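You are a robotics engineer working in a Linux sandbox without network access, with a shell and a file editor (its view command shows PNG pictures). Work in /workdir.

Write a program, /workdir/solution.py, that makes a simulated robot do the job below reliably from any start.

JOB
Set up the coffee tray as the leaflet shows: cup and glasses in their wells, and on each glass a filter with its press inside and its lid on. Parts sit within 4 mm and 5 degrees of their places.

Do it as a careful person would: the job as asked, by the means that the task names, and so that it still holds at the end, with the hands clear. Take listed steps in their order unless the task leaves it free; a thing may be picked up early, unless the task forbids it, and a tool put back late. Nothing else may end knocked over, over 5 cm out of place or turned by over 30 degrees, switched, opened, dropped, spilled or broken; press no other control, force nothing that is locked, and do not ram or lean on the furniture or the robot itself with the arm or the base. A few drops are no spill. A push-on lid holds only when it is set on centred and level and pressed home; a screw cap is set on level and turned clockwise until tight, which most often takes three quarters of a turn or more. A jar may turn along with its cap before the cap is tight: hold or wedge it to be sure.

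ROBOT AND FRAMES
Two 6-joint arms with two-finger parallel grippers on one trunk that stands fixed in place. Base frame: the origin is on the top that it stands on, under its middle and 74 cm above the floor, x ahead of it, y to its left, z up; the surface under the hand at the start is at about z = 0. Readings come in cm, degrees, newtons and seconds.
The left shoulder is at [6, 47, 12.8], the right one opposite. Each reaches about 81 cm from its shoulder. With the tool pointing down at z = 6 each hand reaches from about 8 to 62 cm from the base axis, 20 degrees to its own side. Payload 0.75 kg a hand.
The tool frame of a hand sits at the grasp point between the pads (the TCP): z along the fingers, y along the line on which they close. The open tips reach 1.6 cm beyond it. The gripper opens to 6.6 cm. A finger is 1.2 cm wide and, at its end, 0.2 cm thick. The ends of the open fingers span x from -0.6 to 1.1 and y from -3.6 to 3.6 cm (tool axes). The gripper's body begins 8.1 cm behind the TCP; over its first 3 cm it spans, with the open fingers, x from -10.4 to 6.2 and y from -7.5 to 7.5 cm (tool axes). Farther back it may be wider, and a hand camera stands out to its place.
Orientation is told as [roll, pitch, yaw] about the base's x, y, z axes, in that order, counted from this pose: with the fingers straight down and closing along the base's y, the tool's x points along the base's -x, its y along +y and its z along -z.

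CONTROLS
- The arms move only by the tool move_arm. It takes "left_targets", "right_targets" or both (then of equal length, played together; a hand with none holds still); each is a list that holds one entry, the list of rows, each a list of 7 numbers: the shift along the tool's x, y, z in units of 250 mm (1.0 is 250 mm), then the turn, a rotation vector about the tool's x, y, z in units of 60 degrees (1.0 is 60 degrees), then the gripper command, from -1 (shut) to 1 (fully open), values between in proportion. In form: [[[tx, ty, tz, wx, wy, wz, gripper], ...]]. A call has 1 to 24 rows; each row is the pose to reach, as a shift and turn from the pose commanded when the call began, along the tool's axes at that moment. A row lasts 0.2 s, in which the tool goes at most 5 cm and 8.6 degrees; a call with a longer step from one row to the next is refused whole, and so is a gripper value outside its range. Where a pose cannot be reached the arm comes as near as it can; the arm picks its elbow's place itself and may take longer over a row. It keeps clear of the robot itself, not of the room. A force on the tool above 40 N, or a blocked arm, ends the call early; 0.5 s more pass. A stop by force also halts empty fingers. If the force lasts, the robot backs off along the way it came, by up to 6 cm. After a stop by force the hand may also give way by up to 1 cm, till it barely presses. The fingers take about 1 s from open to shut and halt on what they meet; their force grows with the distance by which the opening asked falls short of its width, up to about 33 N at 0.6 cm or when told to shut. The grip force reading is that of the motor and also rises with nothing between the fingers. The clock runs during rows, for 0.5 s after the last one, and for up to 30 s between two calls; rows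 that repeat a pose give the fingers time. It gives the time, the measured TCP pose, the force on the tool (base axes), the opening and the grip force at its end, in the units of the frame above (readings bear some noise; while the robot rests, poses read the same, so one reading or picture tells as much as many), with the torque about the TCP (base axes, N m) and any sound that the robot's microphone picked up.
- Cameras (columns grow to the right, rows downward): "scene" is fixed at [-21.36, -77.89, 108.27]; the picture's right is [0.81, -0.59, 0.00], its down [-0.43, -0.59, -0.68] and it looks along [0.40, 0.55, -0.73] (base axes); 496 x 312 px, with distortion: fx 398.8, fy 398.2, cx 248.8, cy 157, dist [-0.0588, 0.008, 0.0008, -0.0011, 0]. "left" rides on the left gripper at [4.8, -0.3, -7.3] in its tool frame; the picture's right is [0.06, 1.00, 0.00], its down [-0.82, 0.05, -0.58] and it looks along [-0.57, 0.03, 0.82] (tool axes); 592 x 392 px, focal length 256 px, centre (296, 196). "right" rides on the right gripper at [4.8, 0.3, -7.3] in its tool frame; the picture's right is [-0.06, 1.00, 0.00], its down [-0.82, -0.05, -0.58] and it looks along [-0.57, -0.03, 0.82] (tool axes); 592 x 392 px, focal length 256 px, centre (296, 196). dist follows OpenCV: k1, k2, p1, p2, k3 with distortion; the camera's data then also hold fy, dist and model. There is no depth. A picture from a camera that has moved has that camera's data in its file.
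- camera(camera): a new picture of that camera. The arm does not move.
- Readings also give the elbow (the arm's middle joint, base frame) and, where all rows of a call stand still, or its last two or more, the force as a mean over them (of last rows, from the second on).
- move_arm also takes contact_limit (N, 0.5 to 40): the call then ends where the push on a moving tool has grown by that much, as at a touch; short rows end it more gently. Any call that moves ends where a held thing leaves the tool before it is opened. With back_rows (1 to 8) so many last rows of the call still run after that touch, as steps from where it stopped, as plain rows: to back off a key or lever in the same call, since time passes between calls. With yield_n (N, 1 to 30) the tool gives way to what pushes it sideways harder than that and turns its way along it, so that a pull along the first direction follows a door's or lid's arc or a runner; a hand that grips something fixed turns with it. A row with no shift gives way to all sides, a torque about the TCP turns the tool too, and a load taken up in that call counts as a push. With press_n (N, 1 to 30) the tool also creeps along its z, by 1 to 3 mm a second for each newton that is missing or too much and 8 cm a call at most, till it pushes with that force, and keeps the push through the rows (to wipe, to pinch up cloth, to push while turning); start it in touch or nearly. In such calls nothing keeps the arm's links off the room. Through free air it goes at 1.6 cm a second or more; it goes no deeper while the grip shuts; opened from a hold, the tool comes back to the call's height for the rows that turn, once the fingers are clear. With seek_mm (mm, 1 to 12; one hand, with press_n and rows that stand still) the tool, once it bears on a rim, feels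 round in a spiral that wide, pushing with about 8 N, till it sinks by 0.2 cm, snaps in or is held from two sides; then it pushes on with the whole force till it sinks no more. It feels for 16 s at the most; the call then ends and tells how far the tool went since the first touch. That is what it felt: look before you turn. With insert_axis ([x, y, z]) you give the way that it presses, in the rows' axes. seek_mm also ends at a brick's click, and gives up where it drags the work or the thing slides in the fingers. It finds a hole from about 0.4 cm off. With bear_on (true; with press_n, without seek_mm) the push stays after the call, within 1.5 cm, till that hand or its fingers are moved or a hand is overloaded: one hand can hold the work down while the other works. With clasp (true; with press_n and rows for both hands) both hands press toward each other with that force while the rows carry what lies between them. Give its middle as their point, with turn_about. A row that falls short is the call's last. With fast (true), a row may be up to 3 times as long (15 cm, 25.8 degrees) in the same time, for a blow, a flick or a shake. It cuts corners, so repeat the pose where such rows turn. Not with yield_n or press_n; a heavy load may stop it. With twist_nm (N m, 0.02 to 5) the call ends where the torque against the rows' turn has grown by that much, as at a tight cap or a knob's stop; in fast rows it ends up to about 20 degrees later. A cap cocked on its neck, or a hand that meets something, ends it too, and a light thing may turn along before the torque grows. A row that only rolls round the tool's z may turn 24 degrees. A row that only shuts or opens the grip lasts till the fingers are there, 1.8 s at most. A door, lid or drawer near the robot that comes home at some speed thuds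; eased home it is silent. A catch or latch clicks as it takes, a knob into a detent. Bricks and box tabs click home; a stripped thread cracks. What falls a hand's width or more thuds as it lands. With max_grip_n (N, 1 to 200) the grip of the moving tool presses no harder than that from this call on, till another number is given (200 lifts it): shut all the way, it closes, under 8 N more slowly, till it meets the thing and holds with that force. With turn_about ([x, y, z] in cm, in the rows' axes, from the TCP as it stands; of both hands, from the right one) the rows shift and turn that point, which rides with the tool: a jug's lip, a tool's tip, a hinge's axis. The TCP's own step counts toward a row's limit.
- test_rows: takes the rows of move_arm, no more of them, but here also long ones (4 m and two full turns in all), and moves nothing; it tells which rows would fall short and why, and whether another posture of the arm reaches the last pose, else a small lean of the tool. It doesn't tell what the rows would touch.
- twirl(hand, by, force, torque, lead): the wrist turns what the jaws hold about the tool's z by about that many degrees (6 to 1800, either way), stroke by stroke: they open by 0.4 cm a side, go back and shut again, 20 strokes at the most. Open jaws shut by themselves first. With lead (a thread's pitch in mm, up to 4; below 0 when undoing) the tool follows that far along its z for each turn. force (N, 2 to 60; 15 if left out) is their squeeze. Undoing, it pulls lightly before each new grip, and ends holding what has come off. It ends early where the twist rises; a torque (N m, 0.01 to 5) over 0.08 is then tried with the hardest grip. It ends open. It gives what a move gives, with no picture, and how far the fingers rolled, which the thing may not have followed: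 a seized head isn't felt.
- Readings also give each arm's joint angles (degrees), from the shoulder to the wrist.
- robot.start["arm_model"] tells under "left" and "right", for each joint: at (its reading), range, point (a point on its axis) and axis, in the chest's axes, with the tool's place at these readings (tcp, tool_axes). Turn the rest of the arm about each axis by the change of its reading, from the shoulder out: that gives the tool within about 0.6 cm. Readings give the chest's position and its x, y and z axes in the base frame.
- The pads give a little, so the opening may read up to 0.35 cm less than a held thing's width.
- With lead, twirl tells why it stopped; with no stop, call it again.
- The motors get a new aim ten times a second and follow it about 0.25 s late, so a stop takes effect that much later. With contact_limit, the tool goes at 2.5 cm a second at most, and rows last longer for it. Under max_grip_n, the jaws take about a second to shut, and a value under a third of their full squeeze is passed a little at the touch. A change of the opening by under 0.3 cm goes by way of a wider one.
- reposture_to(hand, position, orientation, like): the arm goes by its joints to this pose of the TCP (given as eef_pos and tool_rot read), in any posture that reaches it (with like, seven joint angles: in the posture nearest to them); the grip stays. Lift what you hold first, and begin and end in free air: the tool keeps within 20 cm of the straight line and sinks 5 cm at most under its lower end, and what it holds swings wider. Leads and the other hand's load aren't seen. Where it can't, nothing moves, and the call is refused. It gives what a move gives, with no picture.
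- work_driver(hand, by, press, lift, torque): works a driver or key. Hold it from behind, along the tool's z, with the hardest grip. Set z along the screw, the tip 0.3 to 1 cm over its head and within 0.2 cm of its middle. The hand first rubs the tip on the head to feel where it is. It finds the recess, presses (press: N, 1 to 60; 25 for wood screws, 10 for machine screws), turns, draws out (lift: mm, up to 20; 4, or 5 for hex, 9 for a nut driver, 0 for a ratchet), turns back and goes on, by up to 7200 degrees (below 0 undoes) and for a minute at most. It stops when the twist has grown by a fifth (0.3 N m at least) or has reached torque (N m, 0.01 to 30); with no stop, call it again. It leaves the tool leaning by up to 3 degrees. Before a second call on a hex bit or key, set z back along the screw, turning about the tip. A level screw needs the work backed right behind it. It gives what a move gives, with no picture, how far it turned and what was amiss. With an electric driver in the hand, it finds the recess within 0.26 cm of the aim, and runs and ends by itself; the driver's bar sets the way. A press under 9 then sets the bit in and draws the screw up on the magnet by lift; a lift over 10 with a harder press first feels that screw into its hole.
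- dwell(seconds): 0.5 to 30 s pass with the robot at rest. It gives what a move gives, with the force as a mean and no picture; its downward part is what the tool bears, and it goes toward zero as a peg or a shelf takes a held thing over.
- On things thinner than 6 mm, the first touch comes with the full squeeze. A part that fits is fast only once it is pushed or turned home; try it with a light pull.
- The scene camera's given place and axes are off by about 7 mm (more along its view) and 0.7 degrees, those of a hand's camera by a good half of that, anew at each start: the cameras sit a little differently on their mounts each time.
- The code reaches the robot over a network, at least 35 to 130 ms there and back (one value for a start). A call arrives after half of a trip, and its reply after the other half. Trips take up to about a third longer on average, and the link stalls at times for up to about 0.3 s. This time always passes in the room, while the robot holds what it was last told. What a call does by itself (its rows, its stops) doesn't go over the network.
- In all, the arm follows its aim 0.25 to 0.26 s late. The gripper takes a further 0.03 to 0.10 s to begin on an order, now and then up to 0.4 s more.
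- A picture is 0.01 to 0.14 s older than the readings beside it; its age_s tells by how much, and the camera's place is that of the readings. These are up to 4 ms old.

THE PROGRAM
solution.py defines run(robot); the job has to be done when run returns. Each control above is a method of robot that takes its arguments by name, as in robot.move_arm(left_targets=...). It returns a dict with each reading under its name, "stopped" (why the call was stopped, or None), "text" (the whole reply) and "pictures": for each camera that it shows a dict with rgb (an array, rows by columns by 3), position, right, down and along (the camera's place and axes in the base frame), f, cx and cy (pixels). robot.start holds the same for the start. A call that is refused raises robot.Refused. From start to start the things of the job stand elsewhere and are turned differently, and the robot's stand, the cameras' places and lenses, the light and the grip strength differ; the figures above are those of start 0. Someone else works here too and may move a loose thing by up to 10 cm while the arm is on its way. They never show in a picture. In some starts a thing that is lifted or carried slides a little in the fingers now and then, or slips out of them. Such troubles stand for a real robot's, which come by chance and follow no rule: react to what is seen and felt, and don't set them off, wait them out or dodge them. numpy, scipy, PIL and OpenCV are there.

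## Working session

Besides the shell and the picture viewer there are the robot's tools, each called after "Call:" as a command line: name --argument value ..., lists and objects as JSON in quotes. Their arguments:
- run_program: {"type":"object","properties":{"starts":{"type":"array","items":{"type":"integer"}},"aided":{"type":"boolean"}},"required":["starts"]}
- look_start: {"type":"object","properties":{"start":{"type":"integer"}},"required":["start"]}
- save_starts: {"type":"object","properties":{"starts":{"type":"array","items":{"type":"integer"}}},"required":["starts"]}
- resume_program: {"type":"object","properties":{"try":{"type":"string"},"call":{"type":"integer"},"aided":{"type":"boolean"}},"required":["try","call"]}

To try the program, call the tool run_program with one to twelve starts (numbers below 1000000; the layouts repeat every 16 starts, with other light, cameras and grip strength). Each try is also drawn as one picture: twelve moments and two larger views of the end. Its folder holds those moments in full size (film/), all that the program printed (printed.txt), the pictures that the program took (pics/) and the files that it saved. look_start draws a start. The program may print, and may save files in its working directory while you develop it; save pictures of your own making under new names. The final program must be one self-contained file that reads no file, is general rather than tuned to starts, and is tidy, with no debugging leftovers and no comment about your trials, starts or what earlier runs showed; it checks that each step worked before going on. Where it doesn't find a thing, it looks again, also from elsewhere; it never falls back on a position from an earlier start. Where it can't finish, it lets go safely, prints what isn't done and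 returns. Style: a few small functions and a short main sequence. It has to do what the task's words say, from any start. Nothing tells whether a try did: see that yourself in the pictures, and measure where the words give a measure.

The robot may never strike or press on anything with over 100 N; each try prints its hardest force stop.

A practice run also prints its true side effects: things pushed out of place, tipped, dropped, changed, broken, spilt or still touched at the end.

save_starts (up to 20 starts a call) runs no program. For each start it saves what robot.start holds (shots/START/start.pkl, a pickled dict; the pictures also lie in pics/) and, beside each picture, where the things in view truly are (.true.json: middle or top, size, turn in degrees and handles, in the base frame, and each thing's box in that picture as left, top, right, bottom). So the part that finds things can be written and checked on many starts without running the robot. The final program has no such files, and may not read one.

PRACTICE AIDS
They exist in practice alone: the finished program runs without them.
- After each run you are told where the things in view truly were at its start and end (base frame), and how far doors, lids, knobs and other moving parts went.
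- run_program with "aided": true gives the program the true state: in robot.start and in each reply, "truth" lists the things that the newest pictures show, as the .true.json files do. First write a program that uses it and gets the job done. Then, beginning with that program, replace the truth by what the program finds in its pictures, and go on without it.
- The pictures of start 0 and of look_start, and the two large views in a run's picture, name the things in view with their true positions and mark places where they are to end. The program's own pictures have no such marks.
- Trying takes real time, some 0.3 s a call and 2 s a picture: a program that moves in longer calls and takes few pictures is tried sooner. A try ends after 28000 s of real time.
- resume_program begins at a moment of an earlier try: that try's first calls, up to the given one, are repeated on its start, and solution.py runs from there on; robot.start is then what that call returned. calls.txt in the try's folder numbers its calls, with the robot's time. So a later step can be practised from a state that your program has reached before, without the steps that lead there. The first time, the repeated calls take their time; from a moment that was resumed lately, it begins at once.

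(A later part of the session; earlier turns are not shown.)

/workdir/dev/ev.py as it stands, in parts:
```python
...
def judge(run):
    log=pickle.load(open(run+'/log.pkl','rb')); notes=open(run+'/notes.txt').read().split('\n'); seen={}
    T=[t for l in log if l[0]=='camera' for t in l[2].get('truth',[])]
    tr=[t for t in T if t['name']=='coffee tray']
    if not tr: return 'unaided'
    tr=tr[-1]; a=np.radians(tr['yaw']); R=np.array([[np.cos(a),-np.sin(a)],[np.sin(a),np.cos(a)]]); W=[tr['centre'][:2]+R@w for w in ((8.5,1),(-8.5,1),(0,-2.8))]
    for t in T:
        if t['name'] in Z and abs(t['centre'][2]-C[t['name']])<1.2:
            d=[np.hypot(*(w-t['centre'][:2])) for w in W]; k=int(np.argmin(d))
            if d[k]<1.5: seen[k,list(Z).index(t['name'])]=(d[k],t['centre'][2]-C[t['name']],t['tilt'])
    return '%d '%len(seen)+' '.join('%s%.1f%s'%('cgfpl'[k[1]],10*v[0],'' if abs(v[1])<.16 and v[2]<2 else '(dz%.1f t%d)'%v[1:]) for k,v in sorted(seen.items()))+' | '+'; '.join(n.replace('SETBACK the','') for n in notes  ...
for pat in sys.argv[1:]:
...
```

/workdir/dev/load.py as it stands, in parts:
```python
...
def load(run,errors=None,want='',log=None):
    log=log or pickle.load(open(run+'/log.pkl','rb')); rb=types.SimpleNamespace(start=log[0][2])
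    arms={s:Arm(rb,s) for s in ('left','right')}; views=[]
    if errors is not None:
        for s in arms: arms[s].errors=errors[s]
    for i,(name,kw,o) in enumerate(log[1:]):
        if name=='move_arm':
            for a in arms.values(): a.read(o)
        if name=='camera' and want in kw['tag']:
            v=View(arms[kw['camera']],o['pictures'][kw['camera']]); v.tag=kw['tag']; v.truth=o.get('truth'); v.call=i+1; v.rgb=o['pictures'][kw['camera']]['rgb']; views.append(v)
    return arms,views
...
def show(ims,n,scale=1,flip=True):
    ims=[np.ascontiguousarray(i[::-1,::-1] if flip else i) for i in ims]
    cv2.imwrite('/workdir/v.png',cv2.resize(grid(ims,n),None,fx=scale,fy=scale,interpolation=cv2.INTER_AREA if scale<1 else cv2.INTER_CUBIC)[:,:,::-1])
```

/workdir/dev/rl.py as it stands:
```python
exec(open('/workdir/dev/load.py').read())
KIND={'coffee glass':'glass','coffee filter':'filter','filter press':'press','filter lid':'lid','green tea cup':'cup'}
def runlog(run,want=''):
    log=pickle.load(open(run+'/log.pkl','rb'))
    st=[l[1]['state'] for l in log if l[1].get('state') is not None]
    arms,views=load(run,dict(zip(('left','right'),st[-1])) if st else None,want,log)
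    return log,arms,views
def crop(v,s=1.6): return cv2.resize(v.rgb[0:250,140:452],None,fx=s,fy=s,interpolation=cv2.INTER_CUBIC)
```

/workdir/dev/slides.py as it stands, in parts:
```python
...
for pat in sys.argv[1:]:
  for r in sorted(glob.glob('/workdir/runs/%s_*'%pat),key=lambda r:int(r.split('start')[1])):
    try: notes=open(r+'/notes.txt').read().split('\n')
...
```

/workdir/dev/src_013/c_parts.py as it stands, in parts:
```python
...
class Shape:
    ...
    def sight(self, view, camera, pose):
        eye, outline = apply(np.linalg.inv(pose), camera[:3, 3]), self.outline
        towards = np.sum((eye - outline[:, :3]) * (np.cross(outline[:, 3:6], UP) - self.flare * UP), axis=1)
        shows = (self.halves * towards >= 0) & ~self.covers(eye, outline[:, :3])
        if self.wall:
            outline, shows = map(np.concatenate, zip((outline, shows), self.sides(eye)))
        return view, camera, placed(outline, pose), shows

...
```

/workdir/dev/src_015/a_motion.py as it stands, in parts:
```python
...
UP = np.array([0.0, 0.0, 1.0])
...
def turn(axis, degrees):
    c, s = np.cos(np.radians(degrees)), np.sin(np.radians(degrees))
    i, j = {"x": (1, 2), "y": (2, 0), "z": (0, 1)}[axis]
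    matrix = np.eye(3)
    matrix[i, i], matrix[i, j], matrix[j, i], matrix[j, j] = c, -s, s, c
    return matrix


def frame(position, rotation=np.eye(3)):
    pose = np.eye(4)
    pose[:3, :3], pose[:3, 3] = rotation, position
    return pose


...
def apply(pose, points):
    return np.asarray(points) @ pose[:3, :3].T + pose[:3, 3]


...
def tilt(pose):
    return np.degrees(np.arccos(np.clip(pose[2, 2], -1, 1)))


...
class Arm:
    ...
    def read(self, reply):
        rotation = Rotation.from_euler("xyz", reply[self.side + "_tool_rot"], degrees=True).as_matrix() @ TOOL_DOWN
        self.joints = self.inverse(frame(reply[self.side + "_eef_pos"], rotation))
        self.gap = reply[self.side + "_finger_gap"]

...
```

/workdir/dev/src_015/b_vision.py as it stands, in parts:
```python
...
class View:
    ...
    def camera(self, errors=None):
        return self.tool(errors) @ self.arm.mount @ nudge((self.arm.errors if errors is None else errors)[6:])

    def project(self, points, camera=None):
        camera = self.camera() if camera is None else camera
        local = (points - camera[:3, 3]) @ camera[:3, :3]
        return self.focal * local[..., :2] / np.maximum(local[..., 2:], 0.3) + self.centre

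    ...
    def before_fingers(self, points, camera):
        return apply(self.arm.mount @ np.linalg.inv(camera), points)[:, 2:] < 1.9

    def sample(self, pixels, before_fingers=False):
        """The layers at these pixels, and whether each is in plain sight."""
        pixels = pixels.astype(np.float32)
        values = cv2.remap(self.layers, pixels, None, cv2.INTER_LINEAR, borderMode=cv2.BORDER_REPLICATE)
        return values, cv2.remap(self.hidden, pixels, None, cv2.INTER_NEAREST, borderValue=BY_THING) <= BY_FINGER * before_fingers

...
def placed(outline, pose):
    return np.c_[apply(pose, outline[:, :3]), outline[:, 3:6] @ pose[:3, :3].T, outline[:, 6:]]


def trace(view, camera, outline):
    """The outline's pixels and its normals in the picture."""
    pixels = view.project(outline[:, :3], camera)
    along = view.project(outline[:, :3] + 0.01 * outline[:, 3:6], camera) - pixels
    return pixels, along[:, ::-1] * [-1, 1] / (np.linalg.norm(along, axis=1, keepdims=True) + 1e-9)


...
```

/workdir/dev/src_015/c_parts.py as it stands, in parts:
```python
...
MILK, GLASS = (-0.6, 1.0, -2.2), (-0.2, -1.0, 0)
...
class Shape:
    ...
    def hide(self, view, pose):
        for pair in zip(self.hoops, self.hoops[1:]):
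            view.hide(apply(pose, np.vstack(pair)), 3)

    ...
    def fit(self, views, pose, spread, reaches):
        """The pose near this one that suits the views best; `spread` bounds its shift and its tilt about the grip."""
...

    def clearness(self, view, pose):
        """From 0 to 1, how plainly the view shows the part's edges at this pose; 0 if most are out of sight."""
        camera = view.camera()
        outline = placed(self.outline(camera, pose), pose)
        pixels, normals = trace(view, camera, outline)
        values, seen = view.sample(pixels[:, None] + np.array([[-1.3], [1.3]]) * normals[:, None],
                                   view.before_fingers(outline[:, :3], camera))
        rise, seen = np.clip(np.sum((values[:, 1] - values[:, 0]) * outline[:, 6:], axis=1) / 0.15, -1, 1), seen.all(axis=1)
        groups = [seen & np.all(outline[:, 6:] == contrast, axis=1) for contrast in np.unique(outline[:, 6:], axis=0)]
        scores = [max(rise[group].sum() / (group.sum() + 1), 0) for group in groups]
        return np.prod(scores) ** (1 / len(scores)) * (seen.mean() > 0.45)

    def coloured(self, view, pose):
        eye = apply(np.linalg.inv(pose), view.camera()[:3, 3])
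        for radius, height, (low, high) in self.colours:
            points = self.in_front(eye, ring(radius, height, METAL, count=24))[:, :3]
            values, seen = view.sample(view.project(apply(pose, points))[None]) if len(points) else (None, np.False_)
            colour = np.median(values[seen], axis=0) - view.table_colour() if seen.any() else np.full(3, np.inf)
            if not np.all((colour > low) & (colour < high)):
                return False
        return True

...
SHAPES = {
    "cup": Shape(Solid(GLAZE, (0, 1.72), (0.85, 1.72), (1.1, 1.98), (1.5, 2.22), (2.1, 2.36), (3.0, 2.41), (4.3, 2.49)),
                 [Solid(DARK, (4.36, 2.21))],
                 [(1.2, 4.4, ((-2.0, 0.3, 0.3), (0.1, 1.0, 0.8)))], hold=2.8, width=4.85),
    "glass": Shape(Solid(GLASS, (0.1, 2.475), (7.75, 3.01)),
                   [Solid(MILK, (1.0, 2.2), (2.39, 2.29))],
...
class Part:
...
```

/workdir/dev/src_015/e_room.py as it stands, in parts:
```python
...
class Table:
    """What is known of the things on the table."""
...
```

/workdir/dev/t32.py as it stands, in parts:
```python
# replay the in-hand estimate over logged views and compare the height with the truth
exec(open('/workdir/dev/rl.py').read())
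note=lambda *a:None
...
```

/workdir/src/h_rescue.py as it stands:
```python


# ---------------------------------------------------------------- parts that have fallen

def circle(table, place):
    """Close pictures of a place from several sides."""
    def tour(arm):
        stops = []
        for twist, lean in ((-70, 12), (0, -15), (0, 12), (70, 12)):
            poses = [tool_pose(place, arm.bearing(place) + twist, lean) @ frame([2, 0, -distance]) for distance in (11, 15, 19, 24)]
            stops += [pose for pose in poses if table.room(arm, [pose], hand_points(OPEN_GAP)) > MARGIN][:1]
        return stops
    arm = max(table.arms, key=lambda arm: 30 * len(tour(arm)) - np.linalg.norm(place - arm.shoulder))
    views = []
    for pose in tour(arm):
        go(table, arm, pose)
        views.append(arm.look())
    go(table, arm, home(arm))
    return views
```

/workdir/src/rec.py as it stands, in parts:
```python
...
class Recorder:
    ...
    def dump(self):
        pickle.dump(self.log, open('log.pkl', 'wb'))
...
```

Call:
run_program --starts '[0,1,2,5,6,7,9,10]' --aided true

```text
start 0: the program ran to its end; ended at 470 s after 354 calls; force stops 1, the hardest at 46 N; side effects: none; picture: runs/016_start0/film.png
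truly, at the start (base frame, cm): coffee tray middle [30.0, 1.4, 0.8], turned -24.0 degrees; coffee glass middle [31.1, 38.3, 3.9], turned -107.0 degrees; coffee filter middle [37.2, 22.1, 2.9], turned 112.0 degrees; filter press middle [56.0, 41.7, 1.9], turned 121.0 degrees; filter lid middle [41.7, 38.9, 1.7], turned 71.0 degrees; coffee glass middle [48.7, -17.8, 3.9], turned 98.0 degrees; coffee filter middle [38.2, -19.4, 2.9], turned -72.0 degrees; filter press middle [48.5, -28.9, 1.9], turned 80.0 degrees; filter lid middle [39.3, -40.6, 1.7], turned 73.0 degrees; green tea cup middle [22.7, -16.9, 2.2], turned 147.0 degrees; leaflet middle [66.7, 7.2, 13.3], turned -83.0 degrees
truly, at the end (base frame, cm): coffee tray middle [29.4, 0.2, 0.8], turned -31.0 degrees; coffee glass middle [31.7, 31.5, 3.9], turned -107.0 degrees; coffee filter middle [47.7, 8.8, 3.0], turned 105.0 degrees; filter press middle [56.0, 41.7, 1.9], turned 121.0 degrees; filter lid middle [41.7, 38.9, 1.7], turned 71.0 degrees; coffee glass middle [39.0, -2.3, 4.2], turned 108.0 degrees; coffee filter middle [46.7, 1.5, 3.3], turned -36.0 degrees; filter press middle [48.5, -28.9, 1.9], turned 80.0 degrees; filter lid middle [39.3, -40.6, 1.7], turned 73.0 degrees; green tea cup middle [27.2, -0.6, 3.8], turned 164.0 degrees

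start 1: the program ran to its end; ended at 757 s after 555 calls; force stops 0; side effects: none; picture: runs/016_start1/film.png
truly, at the start (base frame, cm): coffee tray middle [30.9, -0.6, 0.8], turned -86.0 degrees; coffee glass middle [36.0, 23.1, 3.9], turned 163.0 degrees; coffee filter middle [14.4, 16.3, 2.9], turned -168.0 degrees; filter press middle [44.7, 25.1, 1.9], turned -176.0 degrees; filter lid middle [39.3, 39.1, 1.7], turned 112.0 degrees; coffee glass middle [46.7, -35.6, 3.9], turned 155.0 degrees; coffee filter middle [42.0, -24.2, 2.9], turned -92.0 degrees; filter press middle [45.6, 0.8, 1.9], turned 83.0 degrees; filter lid middle [22.2, -35.6, 1.7], turned -84.0 degrees; green tea cup middle [19.0, -23.7, 2.2], turned -166.0 degrees; leaflet middle [63.4, 5.2, 13.3], turned -95.0 degrees
truly, at the end (base frame, cm): coffee tray middle [30.9, -0.6, 0.8], turned -86.0 degrees; coffee glass middle [31.5, 8.9, 5.5], turned 145.0 degrees; coffee filter middle [32.5, -8.9, 10.8], turned 157.0 degrees; filter press middle [44.7, 25.1, 1.9], turned -176.0 degrees; filter lid middle [39.3, 39.1, 1.7], turned 112.0 degrees; coffee glass middle [32.4, -9.0, 4.7], turned -164.0 degrees; coffee filter middle [39.2, -22.3, 2.9], turned -78.0 degrees; filter press middle [37.2, -9.0, 3.0], turned -74.0 degrees; filter lid middle [36.4, -34.4, 1.7], turned -54.0 degrees; green tea cup middle [19.1, -24.5, 2.2], turned -164.0 degrees

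start 2: the program ran to its end; ended at 411 s after 304 calls; force stops 0; side effects: none; picture: runs/016_start2/film.png
truly, at the start (base frame, cm): coffee tray middle [37.8, -6.1, 0.8], turned 162.0 degrees; coffee glass middle [46.2, 14.3, 3.9], turned 91.0 degrees; coffee filter middle [14.1, 3.9, 2.9], turned -8.0 degrees; filter press middle [37.2, 11.3, 1.9], turned -14.0 degrees; filter lid middle [42.5, 38.0, 1.7], turned 98.0 degrees; coffee glass middle [44.5, -26.3, 3.9], turned -174.0 degrees; coffee filter middle [30.3, -23.1, 2.9], turned -91.0 degrees; filter press middle [48.9, -38.5, 1.9], turned 144.0 degrees; filter lid middle [60.0, -26.4, 1.7], turned 167.0 degrees; green tea cup middle [24.4, -35.1, 2.2], turned 15.0 degrees; leaflet middle [67.8, 3.8, 13.3], turned -87.0 degrees
truly, at the end (base frame, cm): coffee tray middle [37.8, -6.1, 0.8], turned 162.0 degrees; coffee glass middle [46.2, 14.3, 3.9], turned 91.0 degrees; coffee filter middle [29.6, -4.4, 10.8], turned -6.0 degrees; filter press middle [37.2, 11.3, 1.9], turned -14.0 degrees; filter lid middle [42.5, 38.0, 1.7], turned 98.0 degrees; coffee glass middle [29.4, -4.4, 4.7], turned -141.0 degrees; coffee filter middle [36.8, -20.1, 2.9], turned -95.0 degrees; filter press middle [48.9, -38.5, 1.9], turned 144.0 degrees; filter lid middle [60.0, -26.4, 1.7], turned 167.0 degrees; green tea cup middle [38.6, -3.4, 3.0], turned 41.0 degrees

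start 5: the program ran to its end; ended at 571 s after 404 calls; force stops 0; side effects: none; picture: runs/016_start5/film.png
truly, at the start (base frame, cm): coffee tray middle [41.2, 1.9, 0.8], turned -91.0 degrees; coffee glass middle [45.3, 24.0, 3.9], turned -45.0 degrees; coffee filter middle [22.2, 21.5, 2.9], turned 100.0 degrees; filter press middle [38.0, 40.9, 1.9], turned -17.0 degrees; filter lid middle [18.7, 34.6, 1.7], turned 51.0 degrees; coffee glass middle [17.3, -30.0, 3.9], turned 119.0 degrees; coffee filter middle [16.5, -14.9, 2.9], turned 152.0 degrees; filter press middle [53.3, 13.9, 1.9], turned -13.0 degrees; filter lid middle [44.6, -24.9, 1.7], turned 57.0 degrees; green tea cup middle [18.8, -4.2, 2.2], turned -70.0 degrees; leaflet middle [68.9, 7.8, 13.3], turned -86.0 degrees
truly, at the end (base frame, cm): coffee tray middle [41.2, 1.9, 0.8], turned -91.0 degrees; coffee glass middle [46.1, 23.3, 3.9], turned -45.0 degrees; coffee filter middle [53.8, 8.4, 2.9], turned -144.0 degrees; filter press middle [53.8, 18.1, 1.4], turned -87.0 degrees; filter lid middle [18.7, 34.6, 1.7], turned 51.0 degrees; coffee glass middle [43.5, -4.2, 4.6], turned 125.0 degrees; coffee filter middle [14.4, -17.4, 2.9], turned 149.0 degrees; filter press middle [53.3, 13.9, 1.9], turned -13.0 degrees; filter lid middle [47.0, -19.3, 1.7], turned 67.0 degrees; green tea cup middle [25.3, -4.1, 2.2], turned -51.0 degrees; leaflet middle [68.9, 7.8, 13.3], turned -86.0 degrees
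 pose in self.arc(start, goal)])
    ~~~~~~~~~^^^^^^^^^^^^^^^^^^^^^^^^^^^^^^^^^^^^^^^^^^^^^^^^^^^^^^^^^^^^^^^^^^^^^^^^^^^^^^^^^^^^^^^^^^^^^
  File "solution.py", line 150, in play
    raise Setback(f"the {lost.kind} slipped out of the fingers")
<run_path>.Setback: the lid slipped out of the fingers

start 6: the program ran to its end; ended at 665 s after 496 calls; force stops 0; side effects: none; picture: runs/016_start6/film.png
truly, at the start (base frame, cm): coffee tray middle [34.9, 3.0, 0.8], turned -91.0 degrees; coffee glass middle [13.1, 11.3, 3.9], turned -171.0 degrees; coffee filter middle [44.7, 26.0, 2.9], turned -94.0 degrees; filter press middle [11.6, 21.5, 1.9], turned -129.0 degrees; filter lid middle [27.0, 39.3, 1.7], turned -26.0 degrees; coffee glass middle [41.5, -38.6, 3.9], turned -123.0 degrees; coffee filter middle [34.5, -21.7, 2.9], turned -28.0 degrees; filter press middle [47.2, 1.9, 1.9], turned -2.0 degrees; filter lid middle [21.7, -30.7, 1.7], turned -97.0 degrees; green tea cup middle [20.5, -17.8, 2.2], turned 92.0 degrees; leaflet middle [61.7, -2.5, 13.3], turned -91.0 degrees
truly, at the end (base frame, cm): coffee tray middle [34.9, 3.0, 0.8], turned -91.0 degrees; coffee glass middle [19.6, 4.8, 2.7], turned -86.0 degrees; coffee filter middle [44.7, 26.0, 2.9], turned -94.0 degrees; filter press middle [37.2, 13.5, 2.4], turned 96.0 degrees; filter lid middle [35.8, -5.4, 14.7], turned -75.0 degrees; coffee glass middle [35.7, -5.4, 4.7], turned -81.0 degrees; coffee filter middle [35.8, -5.4, 10.8], turned -15.0 degrees; filter lid middle [35.2, -18.7, 1.7], turned -83.0 degrees; green tea cup middle [18.5, -13.1, 2.2], turned 96.0 degrees

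start 7: the program ran to its end; ended at 746 s after 564 calls; force stops 0; side effects: none; picture: runs/016_start7/film.png
truly, at the start (base frame, cm): coffee tray middle [31.9, 3.2, 0.8], turned -86.0 degrees; coffee glass middle [34.5, 24.8, 3.9], turned 64.0 degrees; coffee filter middle [51.8, 30.6, 2.9], turned -96.0 degrees; filter press middle [31.0, 36.9, 1.9], turned -5.0 degrees; filter lid middle [23.7, 24.4, 1.7], turned 95.0 degrees; coffee glass middle [43.7, -35.3, 3.9], turned -172.0 degrees; coffee filter middle [25.6, -25.0, 2.9], turned -167.0 degrees; filter press middle [46.9, -1.2, 1.9], turned 115.0 degrees; filter lid middle [19.5, -42.3, 1.7], turned -31.0 degrees; green tea cup middle [16.9, -4.7, 2.2], turned 108.0 degrees; leaflet middle [63.1, -3.2, 13.3], turned -85.0 degrees
truly, at the end (base frame, cm): coffee tray middle [31.9, 3.2, 0.8], turned -86.0 degrees; coffee glass middle [42.7, 22.9, 2.7], turned -12.0 degrees; coffee filter middle [33.5, -5.2, 10.8], turned -123.0 degrees; filter press middle [31.0, 36.9, 1.9], turned -5.0 degrees; filter lid middle [40.8, 3.6, 2.6], turned 72.0 degrees; coffee filter middle [30.5, -23.0, 2.9], turned -166.0 degrees; filter press middle [33.5, -5.3, 12.4], turned 96.0 degrees; filter lid middle [19.4, -41.7, 1.7], turned -24.0 degrees; green tea cup middle [29.3, 2.7, 3.3], turned 125.0 degrees

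start 9: the program ran to its end; ended at 689 s after 517 calls; force stops 0; side effects: none; picture: runs/016_start9/film.png
truly, at the start (base frame, cm): coffee tray middle [25.5, 3.5, 0.8], turned -89.0 degrees; coffee glass middle [31.4, 48.9, 3.9], turned -56.0 degrees; coffee filter middle [5.2, 22.5, 2.9], turned 117.0 degrees; filter press middle [37.9, 17.8, 1.9], turned 72.0 degrees; filter lid middle [30.3, 25.9, 1.7], turned 102.0 degrees; coffee glass middle [38.0, -23.0, 3.9], turned -137.0 degrees; coffee filter middle [49.9, -24.7, 2.9], turned 175.0 degrees; filter press middle [29.2, -15.7, 1.9], turned -79.0 degrees; filter lid middle [28.0, -24.2, 1.7], turned -113.0 degrees; green tea cup middle [11.0, -3.1, 2.2], turned 27.0 degrees; leaflet middle [59.2, 2.5, 13.3], turned -90.0 degrees
truly, at the end (base frame, cm): coffee tray middle [25.5, 3.5, 0.8], turned -89.0 degrees; coffee glass middle [37.5, 30.7, 3.9], turned -95.0 degrees; coffee filter middle [26.6, -5.1, 10.8], turned 140.0 degrees; filter press middle [37.8, 18.6, 1.9], turned 68.0 degrees; filter lid middle [30.3, 27.4, 1.7], turned 99.0 degrees; coffee glass middle [26.6, -5.0, 4.7], turned -108.0 degrees; coffee filter middle [49.9, -24.7, 2.9], turned 175.0 degrees; filter press middle [26.5, -5.1, 12.4], turned -69.0 degrees; filter lid middle [32.4, -15.3, 1.7], turned -107.0 degrees; green tea cup middle [11.0, -3.0, 2.2], turned 34.0 degrees

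start 10: the program ran to its end; ended at 422 s after 304 calls; force stops 0; side effects: none; picture: runs/016_start10/film.png
truly, at the start (base frame, cm): coffee tray middle [33.1, -11.2, 0.8], turned -97.0 degrees; coffee glass middle [43.3, 29.0, 3.9], turned -121.0 degrees; filter press middle [46.4, 10.5, 1.9], turned -24.0 degrees; filter lid middle [24.4, 15.9, 1.7], turned 102.0 degrees; coffee glass middle [41.5, -44.4, 3.9], turned -108.0 degrees; coffee filter middle [42.7, -33.7, 2.9], turned 86.0 degrees; filter press middle [15.8, -34.9, 1.9], turned 77.0 degrees; filter lid middle [14.5, -18.6, 1.7], turned -76.0 degrees; leaflet middle [64.6, -18.1, 13.3], turned -85.0 degrees
truly, at the end (base frame, cm): coffee tray middle [33.1, -11.2, 0.8], turned -97.0 degrees; coffee glass middle [44.8, 37.2, 2.7], turned 179.0 degrees; coffee filter middle [19.4, 32.3, 2.9], turned -55.0 degrees; filter press middle [46.4, 10.5, 1.9], turned -24.0 degrees; filter lid middle [24.4, 15.9, 1.7], turned 102.0 degrees; coffee glass middle [33.0, -19.6, 4.7], turned -67.0 degrees; coffee filter middle [26.4, -27.5, 3.6], turned -22.0 degrees; filter press middle [15.8, -34.9, 1.9], turned 77.0 degrees; filter lid middle [14.5, -18.6, 1.7], turned -76.0 degrees
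```

```bash
cd /workdir; for r in runs/016_*; do echo == $r; grep -h "drop\|SETBACK\|LIES\|GONE\|Error" $r/notes.txt | cut -c1-130 | sed 's/SETBACK the //; s/slipped out of the fingers/out/' | tr '\n' ';'; echo; done
```

```text
== runs/016_start0
102 glass is not where it was;151 drop [20, 4.85];158 cup out;200 LIES cup [28.0, 0.3, 3.8] 0 [1.6, 6.0] from [29.98 -1.79  3.19];219 drop [15, 5.15];224 filter out;266 LIES filter [38.2, -1.3, 10.8] 0 [7.9, 13.7] from [38.27 -1.92 11.83];288 left arm was stopped: stopped in row 9 (left hand): the force on the tool passed its limit at 46 N (the readings a;
== runs/016_start1
106 drop [16, 5.65];111 glass out;153 LIES glass [31.5, 9.0, 5.5] 11 [0.9, 10.1] from [31.34  7.71  3.38];171 drop [1, 4.85];173 cup out;215 LIES cup [19.1, -24.5, 2.2] 0 [0.0, 4.4] from [19.62 -2.43  8.16];235 drop [4, 5.15];239 filter out;280 LIES filter [39.2, -22.3, 2.9] 0 [0.0, 5.8] from [32.42 -8.99 12.13];337 drop [6, 1.15];339 press out;381 LIES press [44.3, -0.7, 1.9] 0 [0.0, 3.7] from [22.83 -3.13 17.18];390 lid is not where it was;442 drop [12, 1.15];446 press out;487 LIES press [37.2, -9.0, 3.0] 116 [0.0, 5.9] from [32.   -9.53 16.94];504 drop [9, 1.45];506 lid out;547 LIES lid [36.4, -34.4, 1.7] 0 [0.0, 3.3] from [ 40.75 -16.18  20.38];
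== runs/016_start10
116 drop [6, 5.65];118 glass out;159 LIES glass [44.8, 37.2, 2.7] 86 [-1.5, 6.9] from [42.58  1.97  7.62];179 drop [3, 4.85];183 cup out;224 LIES cup [12.5, -4.1, 2.2] 0 [0.0, 4.4] from [ 30.38 -10.78   5.29];245 drop [35, 5.15];254 filter out;295 LIES filter [26.4, -27.5, 3.6] 23 [-1.0, 8.3] from [ 33.5  -19.34   8.93];
== runs/016_start2
111 drop [35, 4.85];119 cup out;161 LIES cup [38.6, -3.4, 3.0] 0 [0.8, 5.2] from [38.26 -3.18  2.56];181 drop [29, 5.15];188 filter out;230 LIES filter [29.6, -4.4, 10.8] 0 [7.9, 13.7] from [30.68 -4.46 10.56];250 glass is not where it was;
== runs/016_start5
107 drop [3, 5.65];111 glass out;152 LIES glass [46.1, 23.3, 3.9] 0 [0.0, 7.8] from [42.53 10.05  4.84];173 drop [5, 4.85];177 cup out;219 LIES cup [25.3, -4.1, 2.2] 0 [0.0, 4.4] from [38.2   1.66  4.58];238 drop [6, 5.15];240 filter out;282 LIES filter [14.4, -17.4, 2.9] 0 [0.0, 5.8] from [32.87  0.36 12.54];335 drop [26, 1.15];341 press out;382 LIES press [53.8, 18.1, 1.4] 116 [-2.2, 5.0] from [41.94 -6.93 14.74];400 drop [5, 1.45];403 filter is not where it was;
== runs/016_start6
110 drop [8, 5.65];114 glass out;155 LIES glass [19.6, 4.8, 2.7] 86 [-1.7, 7.2] from [35.9  11.61  4.5 ];168 cup is not where it was;219 drop [37, 5.15];248 drop [13, 1.15];253 press out;295 LIES press [35.9, -5.4, 12.4] 0 [10.5, 14.2] from [35.87 -4.95 15.3 ];312 drop [8, 1.45];314 lid out;354 LIES lid [35.2, -18.7, 1.7] 0 [0.0, 3.3] from [ 44.31 -11.41  17.55];372 drop [34, 1.15];381 press out;423 LIES press [37.2, 13.5, 2.4] 128 [-1.0, 5.9] from [35.73 -4.82 14.42];441 drop [23, 1.45];446 lid out;488 LIES lid [35.8, -5.4, 14.7] 0 [13.0, 16.3] from [35.86 -4.96 15.44];
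== runs/016_start7
109 drop [5, 5.65];113 glass out;154 LIES glass [42.7, 22.9, 2.7] 86 [-0.8, 6.3] from [32.09 11.9   4.99];175 drop [12, 4.85];180 cup out;222 LIES cup [29.3, 2.7, 3.3] 13 [0.5, 6.1] from [28.74  3.29  3.04];243 drop [5, 5.15];245 filter out;286 LIES filter [30.5, -23.0, 2.9] 0 [0.0, 5.8] from [ 41.88 -11.78  15.47];331 press is not where it was;381 drop [11, 1.45];385 lid out;427 LIES lid [40.8, 3.6, 2.6] 22 [-0.4, 5.6] from [32.99 -4.78 16.87];445 drop [35, 1.15];454 press out;496 LIES press [33.5, -5.3, 12.4] 0 [10.5, 14.2] from [33.04 -4.8  14.4 ];513 drop [3, 1.45];515 lid out;555 LIES lid [19.4, -41.7, 1.7] 0 [0.0, 3.3] from [ 41.99 -11.54  17.2 ];
== runs/016_start9
109 drop [10, 5.65];111 glass out;152 LIES glass [37.5, 30.7, 3.9] 0 [0.0, 7.8] from [35.94 18.37  7.88];173 drop [3, 4.85];175 cup out;217 LIES cup [11.0, -3.0, 2.2] 0 [0.0, 4.4] from [15.2   0.81 10.98];234 drop [41, 5.15];272 drop [22, 1.15];277 press out;319 LIES press [26.5, -5.1, 12.4] 0 [10.5, 14.2] from [26.88 -5.23 15.42];338 drop [6, 1.45];342 lid out;384 LIES lid [32.4, -15.3, 1.7] 0 [0.0, 3.3] from [26.75 -5.12 16.16];404 drop [1, 1.15];406 press out;447 LIES press [37.8, 18.6, 1.9] 0 [0.0, 3.7] from [14.93 -5.63 23.83];465 drop [1, 1.45];467 lid out;508 LIES lid [30.3, 27.4, 1.7] 0 [0.0, 3.3] from [35.64  2.54 23.7 ];
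```

```bash
cd /workdir; cat > dev/mk_cases.py <<'E'
# cut the dropped cases out of the logs: sweep + circle pictures, what was known, and the truth
exec(open('/workdir/dev/rl.py').read())
import re,os
os.makedirs('dev/cases',exist_ok=True)
for run in sorted(glob.glob('runs/%s_*'%sys.argv[1])):
    log=pickle.load(open(run+'/log.pkl','rb'))
    for l in open(run+'/notes.txt'):
        m=re.match(r'(\d+) LIES (\w+) (\[.*?\]) (\d+) (\[.*?\])',l)
        if not m: continue
        i=int(m[1]); a=i
        while log[a-1][1].get('tag')=='lost '+m[2]: a-=1
        b=i
        while b<len(log) and log[b][1].get('tag')=='circle '+m[2] and b<i+14: b+=1
        sub=[log[0]]+log[a:b]; n=0
        sub=[sub[0]]+[(n,kw,o if n=='camera' else {k:v for k,v in o.items() if k!='pictures'}) for n,kw,o in sub[1:]]
        pickle.dump(dict(log=sub,kind=m[2],centre=np.array(eval(m[3])),tilt=int(m[4]),name='%s_%d'%(run[5:].replace('start',''),i)),open('dev/cases/%s_%d.pkl'%(run[5:].replace('start',''),i),'wb'))
    del log
E
python3 dev/mk_cases.py 016; cat > dev/cs.py <<'E'
exec(open('/workdir/dev/rl.py').read())
note=lambda *a:None
def case(f,want=''):
    c=types.SimpleNamespace(**pickle.load(open(f,'rb'))); log=c.log
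    kw=[l[1] for l in log if l[1].get('known')][0]
    c.arms,c.views=load(None,dict(zip(('left','right'),kw['state'])),want,log)
    t=c.table=Table(list(c.arms.values())); t.tray,t.leaflet,P=kw['known']
    for k,p,s in P:
        part=Part(k,p); t.parts.append(part)
        if s is not None: part.seat=t.seats[s]; t.seats[s].part=part
    c.close=[v for v in c.views if v.tag.startswith('circle')][:4]; c.far=[v for v in c.views if v.tag.startswith('lost')]
    return c
CASES=sorted(glob.glob('/workdir/dev/cases/*.pkl'))
def aimed(v,p,half=6,n=230):
    d=p-v.camera()[:3,3]; z=d/np.linalg.norm(d); x=v.camera()[:3,0]*-1; x=x-z*(x@z); x/=np.linalg.norm(x); y=np.cross(z,x)
    g=np.linspace(-half,half,n); P=p+g[None,:,None]*x+g[:,None,None]*y
    return cv2.remap(v.rgb,v.project(P).astype(np.float32),None,cv2.INTER_CUBIC)
E
cat > dev/t33.py <<'E'
exec(open('/workdir/dev/cs.py').read())
ims=[]
for f in CASES:
    if pickle.load(open(f,'rb'))['tilt']<5: continue
    c=case(f,'circle'); print(c.name,c.kind,c.tilt,len(c.close),[int(np.linalg.norm(v.camera()[:3,3]-c.centre)) for v in c.close])
    ims+=([aimed(v,c.centre,7,190) for v in c.close]+[np.zeros((190,190,3),np.uint8)]*4)[:4]
show(ims,8,flip=False)
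E
python3 dev/t33.py; du -sh dev/cases
```

```text
016_10_159 glass 86 4 [19, 19, 18, 19]
016_10_295 filter 23 4 [20, 19, 19, 19]
016_1_153 glass 11 4 [22, 21, 21, 21]
016_1_487 press 116 3 [23, 23, 20]
016_5_382 press 116 3 [22, 21, 23]
016_6_155 glass 86 4 [19, 19, 19, 20]
016_6_423 press 128 4 [19, 19, 20, 20]
016_7_154 glass 86 4 [19, 19, 19, 19]
016_7_222 cup 13 4 [19, 19, 19, 20]
016_7_427 lid 22 2 [19, 18]
550M	dev/cases
```

View /workdir/v.png

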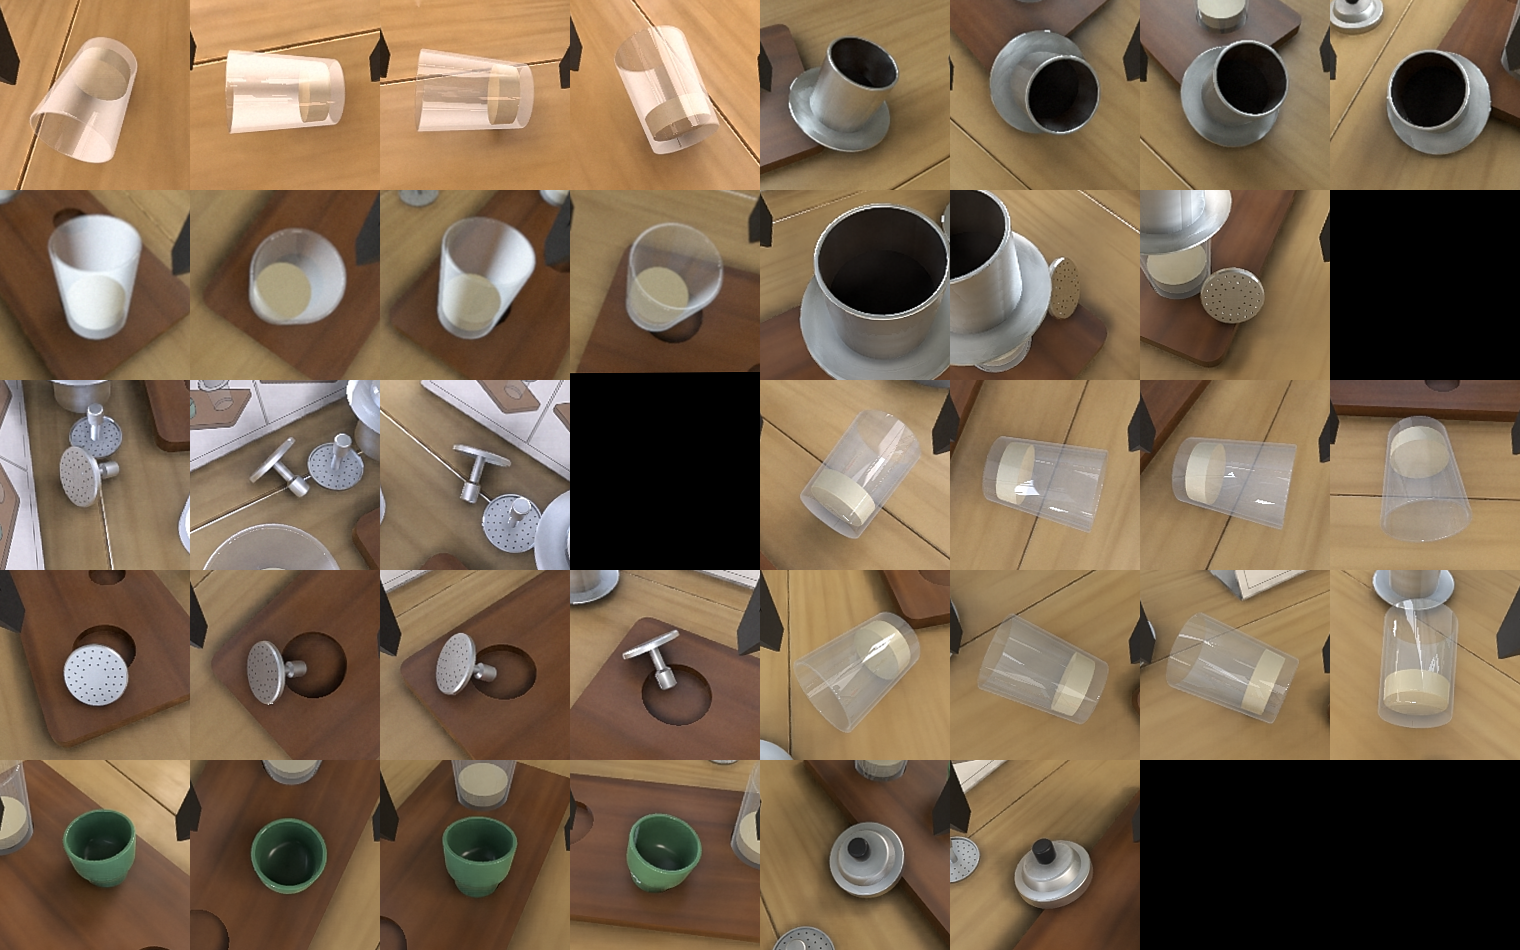

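```bash
cd /workdir; cat >> src/h_rescue.py <<'E'


def rough_poses(shape, views, place):
    """For many directions of its axis, where near this place the part suits the views best; the likeliest first."""
    shifts = np.mgrid[-3:3.1:0.5, -3:3.1:0.5, 0:1.7:0.8].reshape(3, -1).T
    guesses = []
    for slant in range(0, 181, 18):
        for yaw in np.linspace(0, 360, int(19 * np.sin(np.radians(slant))) + 1, endpoint=False):
            pose = frame(np.zeros(3), turn("z", yaw) @ turn("y", slant)) @ frame(-shape.height / 2 * UP)
            pose = frame(place - apply(pose, shape.hull)[:, 2].min() * UP) @ pose
            scores = sum(shape.clearness(view, pose, 4, view.project(place + shifts) - view.project(place)) for view in views)
            guesses.append((scores.max(), frame(shifts[scores.argmax()]) @ pose))
    return [pose for _, pose in sorted(guesses, key=lambda guess: -guess[0])]


def size_up(shape, views, place):
    """How plainly the views show the part near this place, however it lies, and its pose."""
    def clearness(pose):
        return np.mean(sorted(shape.clearness(view, shape.fit([view], pose, [0.15] * 3, (4, 2))) for view in views)[-3:])
    poses = [shape.fit(views, pose, [0.5, 0.5, 0.5, 10, 10], (9, 7, 5, 4, 3)) for pose in rough_poses(shape, views, place)[:8]]
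    return max(((clearness(pose), pose) for pose in poses), key=lambda guess: guess[0])
E
python3 - <<'E'
p='src/c_parts.py'; s=open(p).read()
old=s[s.index("    def clearness(self, view, pose):"):s.index("    def coloured(")]
new='''    def clearness(self, view, pose, width=1.3, moves=np.zeros(2)):
        """From 0 to 1, how plainly the view shows the part's edges at this pose; 0 if most are out of sight.
        With a list of `moves` in the picture, it tells that for each."""
        camera = view.camera()
        outline = placed(self.outline(camera, pose), pose)
        pixels, normals = trace(view, camera, outline)
        (inner, inner_seen), (outer, outer_seen) = (
            view.sample(pixels + moves.reshape(-1, 1, 2) + side * normals, view.before_fingers(outline[:, :3], camera).T)
            for side in (-width, width))
        seen = inner_seen & outer_seen
        rise = seen * np.clip(np.sum((outer - inner) * outline[:, 6:], axis=2) / 0.15, -1, 1)
        groups = np.all(outline[:, None, 6:] == np.unique(outline[:, 6:], axis=0), axis=2).astype(float)
        scores = np.maximum(rise @ groups / (seen @ groups + 1), 0).prod(axis=1) ** (1 / groups.shape[1])
        return (scores * (seen.mean(axis=1) > 0.45)).reshape(moves.shape[:-1])[()]

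'''
s=s.replace(old,new); open(p,'w').write(s)
E
cat > dev/t34.py <<'E'
exec(open('/workdir/dev/cs.py').read())
ims=[]; rng=np.random.default_rng(1)
for f in CASES:
    h=pickle.load(open(f,'rb'))
    if (h['tilt']<5)!=(sys.argv[1]=='up'): continue
    c=case(f,'circle'); sh=SHAPES[c.kind]
    if not c.close: print(c.name,'no views'); continue
    for v in c.close:
        for p in c.table.parts:
            if not(c.centre[2]>8 and p.seat): p.shape.hide(v,frame(p.position))
    place=np.r_[c.centre[:2]+rng.normal(0,1,2),0 if c.centre[2]<8 else round(c.centre[2]-sh.height/2,1)]
    t=time.time(); cl,pose=size_up(sh,c.close,place)
    print(c.name,c.kind,len(c.close),'true tilt',c.tilt,'fit %.0f'%tilt(pose),'clear %.2f'%cl,apply(pose,[0,0,sh.height/2])-c.centre,'low %.2f'%apply(pose,sh.hull)[:,2].min(),'%.1fs'%(time.time()-t))
    for v in c.close:
        v.rgb=v.rgb.copy()
        for x,y in v.project(placed(sh.outline(v.camera(),pose),pose)[:,:3]): cv2.circle(v.rgb,(int(x*8),int(y*8)),6,(255,0,255),-1,cv2.LINE_AA,3)
    ims+=([aimed(v,c.centre,6,190) for v in c.close]+[np.zeros((190,190,3),np.uint8)]*4)[:4]
show(ims,8,flip=False)
E
python3 dev/t34.py down
```

```text
016_10_159 glass 4 true tilt 86 fit 108 clear 0.21 [ 0.06  0.05  0.88] low -0.49 3.8s
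016_10_295 filter 4 true tilt 23 fit 24 clear 0.76 [ 0.61  0.08  0.09] low 0.07 3.9s
016_1_153 glass 4 true tilt 11 fit 12 clear 0.74 [-0.2  -0.    0.13] low 1.43 3.6s
016_1_487 press 3 true tilt 116 fit 119 clear 0.30 [-0.27  0.2  -0.55] low 1.06 1.7s
016_5_382 press 3 true tilt 116 fit 113 clear 0.66 [-0.12 -0.17  0.03] low -0.03 1.7s
016_6_155 glass 4 true tilt 86 fit 85 clear 0.87 [-0.11  0.29  0.1 ] low 0.02 3.7s
016_6_423 press 4 true tilt 128 fit 130 clear 0.86 [-0.18  0.35 -0.01] low 0.78 2.4s
016_7_154 glass 4 true tilt 86 fit 86 clear 0.89 [-0.5   0.23  0.09] low 0.05 3.8s
016_7_222 cup 4 true tilt 13 fit 12 clear 0.88 [-0.47  0.35  0.05] low 0.89 3.1s
016_7_427 lid 2 true tilt 22 fit 21 clear 0.77 [-0.55  0.27  0.13] low 0.14 1.5s
```

View /workdir/v.png

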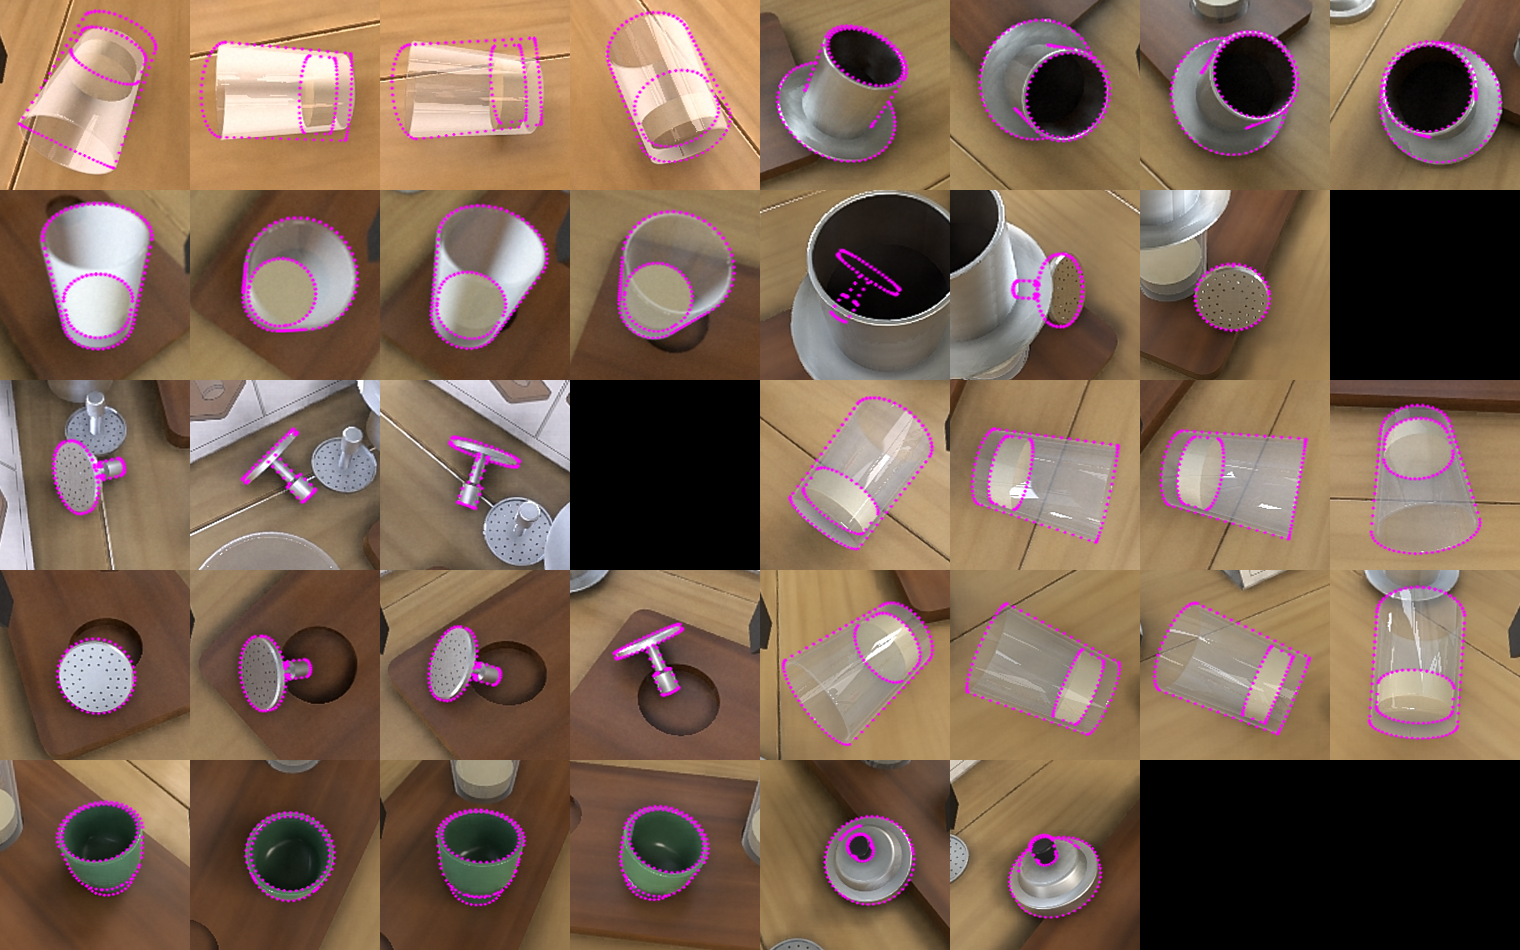

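```bash
cd /workdir; cat > dev/t35.py <<'E'
exec(open('/workdir/dev/cs.py').read())
sh=SHAPES['glass']; full=sh.fallen
for n in ('016_10_159','016_6_155','016_7_154'):
    c=case('dev/cases/%s.pkl'%n,'circle'); sh.fallen=full[:1]
    cl,pose=size_up(sh,c.close,c.centre*[1,1,0]); print(n,'body only: tilt %.0f clear %.2f'%(tilt(pose),cl),apply(pose,[0,0,sh.height/2])-c.centre)
    sh.fallen=full
    for v in c.close:
        cam=v.camera(); sh.fallen=full[:1]; P=sh.fit([v],pose,[.15]*3,(4,2)); sh.fallen=full
        o=placed(sh.outline(cam,P),P); px,nr=trace(v,cam,o); val,seen=v.sample(px[:,None]+np.array([[-2.5],[2.5]])*nr[:,None]); d=val[:,1]-val[:,0]; m=o[:,6]==MILK[0]
        print('  milk',np.percentile(d[m],[20,50,80],axis=0).T.round(2).tolist(),'glass',np.median(d[~m],axis=0))
E
python3 dev/t35.py; python3 dev/t34.py up
```

```text
016_10_159 body only: tilt 86 clear 0.96 [ 0.24  0.05 -0.04]
  milk [[-0.12, 0.09, 0.31], [-0.03, 0.07, 0.2], [-0.02, 0.01, 0.06]] glass [-0.34 -0.45 -0.14]
  milk [[-0.12, 0.01, 0.3], [-0.11, 0.07, 0.21], [-0.09, 0.01, 0.07]] glass [-0.4  -0.45 -0.15]
  milk [[-0.17, 0.05, 0.28], [-0.01, 0.09, 0.26], [-0.03, 0.01, 0.09]] glass [-0.26 -0.32 -0.11]
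  milk [[-0.04, 0.14, 0.44], [-0.03, 0.17, 0.25], [-0.03, 0.06, 0.11]] glass [-0.29 -0.34 -0.13]
016_6_155 body only: tilt 87 clear 0.98 [-0.12  0.29  0.09]
  milk [[-0.25, -0.12, -0.07], [0.0, 0.04, 0.1], [-0.02, -0.01, 0.02]] glass [-0.08 -0.3  -0.09]
  milk [[-0.37, -0.18, -0.13], [-0.05, 0.03, 0.12], [-0.05, -0.02, 0.03]] glass [-0.09 -0.3  -0.09]
  milk [[-0.34, -0.14, -0.08], [-0.05, 0.06, 0.1], [-0.05, -0.0, 0.03]] glass [-0.15 -0.35 -0.11]
  milk [[-0.33, -0.11, -0.07], [-0.01, 0.05, 0.1], [-0.04, -0.01, 0.02]] glass [-0.1  -0.31 -0.1 ]
016_7_154 body only: tilt 86 clear 0.99 [-0.5   0.23  0.08]
  milk [[-0.27, -0.13, -0.08], [-0.05, -0.01, 0.03], [-0.05, -0.03, -0.0]] glass [-0.1  -0.31 -0.1 ]
  milk [[-0.28, -0.21, -0.17], [-0.06, -0.01, 0.07], [-0.05, -0.03, 0.02]] glass [-0.09 -0.29 -0.09]
  milk [[-0.26, -0.19, -0.15], [-0.08, 0.01, 0.09], [-0.05, -0.02, 0.01]] glass [-0.09 -0.26 -0.08]
  milk [[-0.18, -0.14, -0.1], [0.03, 0.08, 0.09], [-0.01, 0.01, 0.02]] glass [-0.09 -0.28 -0.09]
016_0_200 cup 3 true tilt 0 fit 0 clear 0.90 [-0.12 -0.25  0.08] low 1.72 2.2s
016_0_266 filter 1 true tilt 0 fit 0 clear 0.97 [-0.07 -0.75  0.08] low 7.97 1.1s
016_10_224 cup 3 true tilt 0 fit 1 clear 0.85 [ 0.35 -0.02 -0.23] low -0.20 2.5s
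016_1_215 cup 4 true tilt 0 fit 0 clear 0.89 [-0.14 -0.12  0.02] low 0.05 3.4s
016_1_280 filter 4 true tilt 0 fit 1 clear 0.98 [-0.17 -0.04  0.06] low 0.04 4.8s
016_1_381 press 1 true tilt 0 fit 0 clear 0.95 [-0.07 -0.05 -0.05] low 0.01 0.6s
016_1_547 lid 4 true tilt 0 fit 1 clear 0.97 [-0.15 -0.06  0.  ] low 0.02 2.8s
016_2_161 cup 3 true tilt 0 fit 1 clear 0.90 [-0.52  0.21 -0.14] low 0.69 2.5s
016_2_230 filter 3 true tilt 0 fit 1 clear 0.79 [-0.62  0.26 -0.11] low 7.74 3.4s
016_5_152 glass 4 true tilt 0 fit 0 clear 0.78 [-0.15 -0.22  0.05] low 0.16 3.9s
016_5_219 cup 4 true tilt 0 fit 0 clear 0.84 [ 0.06 -0.01  0.03] low 0.08 3.0s
016_5_282 filter 4 true tilt 0 fit 1 clear 0.98 [-0.05 -0.06  0.1 ] low 0.08 3.9s
016_6_295 press 3 true tilt 0 fit 176 clear 0.40 [-0.17  0.16  0.12] low 10.65 1.7s
016_6_354 lid 4 true tilt 0 fit 1 clear 0.97 [ 0.08  0.13  0.02] low 0.02 3.2s
016_6_488 lid 3 true tilt 0 fit 2 clear 0.83 [-0.09  0.06  0.12] low 13.06 2.6s
016_7_286 filter 4 true tilt 0 fit 0 clear 0.98 [-0.31  0.   -0.04] low -0.06 3.8s
016_7_496 press 3 true tilt 0 fit 166 clear 0.41 [-0.33  0.03  0.08] low 10.57 1.9s
016_7_555 lid 4 true tilt 0 fit 1 clear 0.97 [-0.21  0.01  0.09] low 0.10 4.5s
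016_9_152 glass 4 true tilt 0 fit 1 clear 0.84 [ 0.42  0.3  -0.17] low -0.07 5.2s
016_9_217 cup 3 true tilt 0 fit 0 clear 0.81 [ 0.29 -0.03  0.05] low 0.09 2.2s
016_9_319 press 3 true tilt 0 fit 165 clear 0.40 [ 0.29 -0.16  0.14] low 10.63 2.5s
016_9_384 lid 4 true tilt 0 fit 1 clear 0.95 [ 0.16 -0.16  0.12] low 0.12 4.5s
016_9_447 press 4 true tilt 0 fit 0 clear 0.83 [ 0.37  0.24 -0.07] low -0.01 3.5s
016_9_508 lid 4 true tilt 0 fit 1 clear 0.94 [ 0.39  0.36 -0.14] low -0.15 3.6s
```

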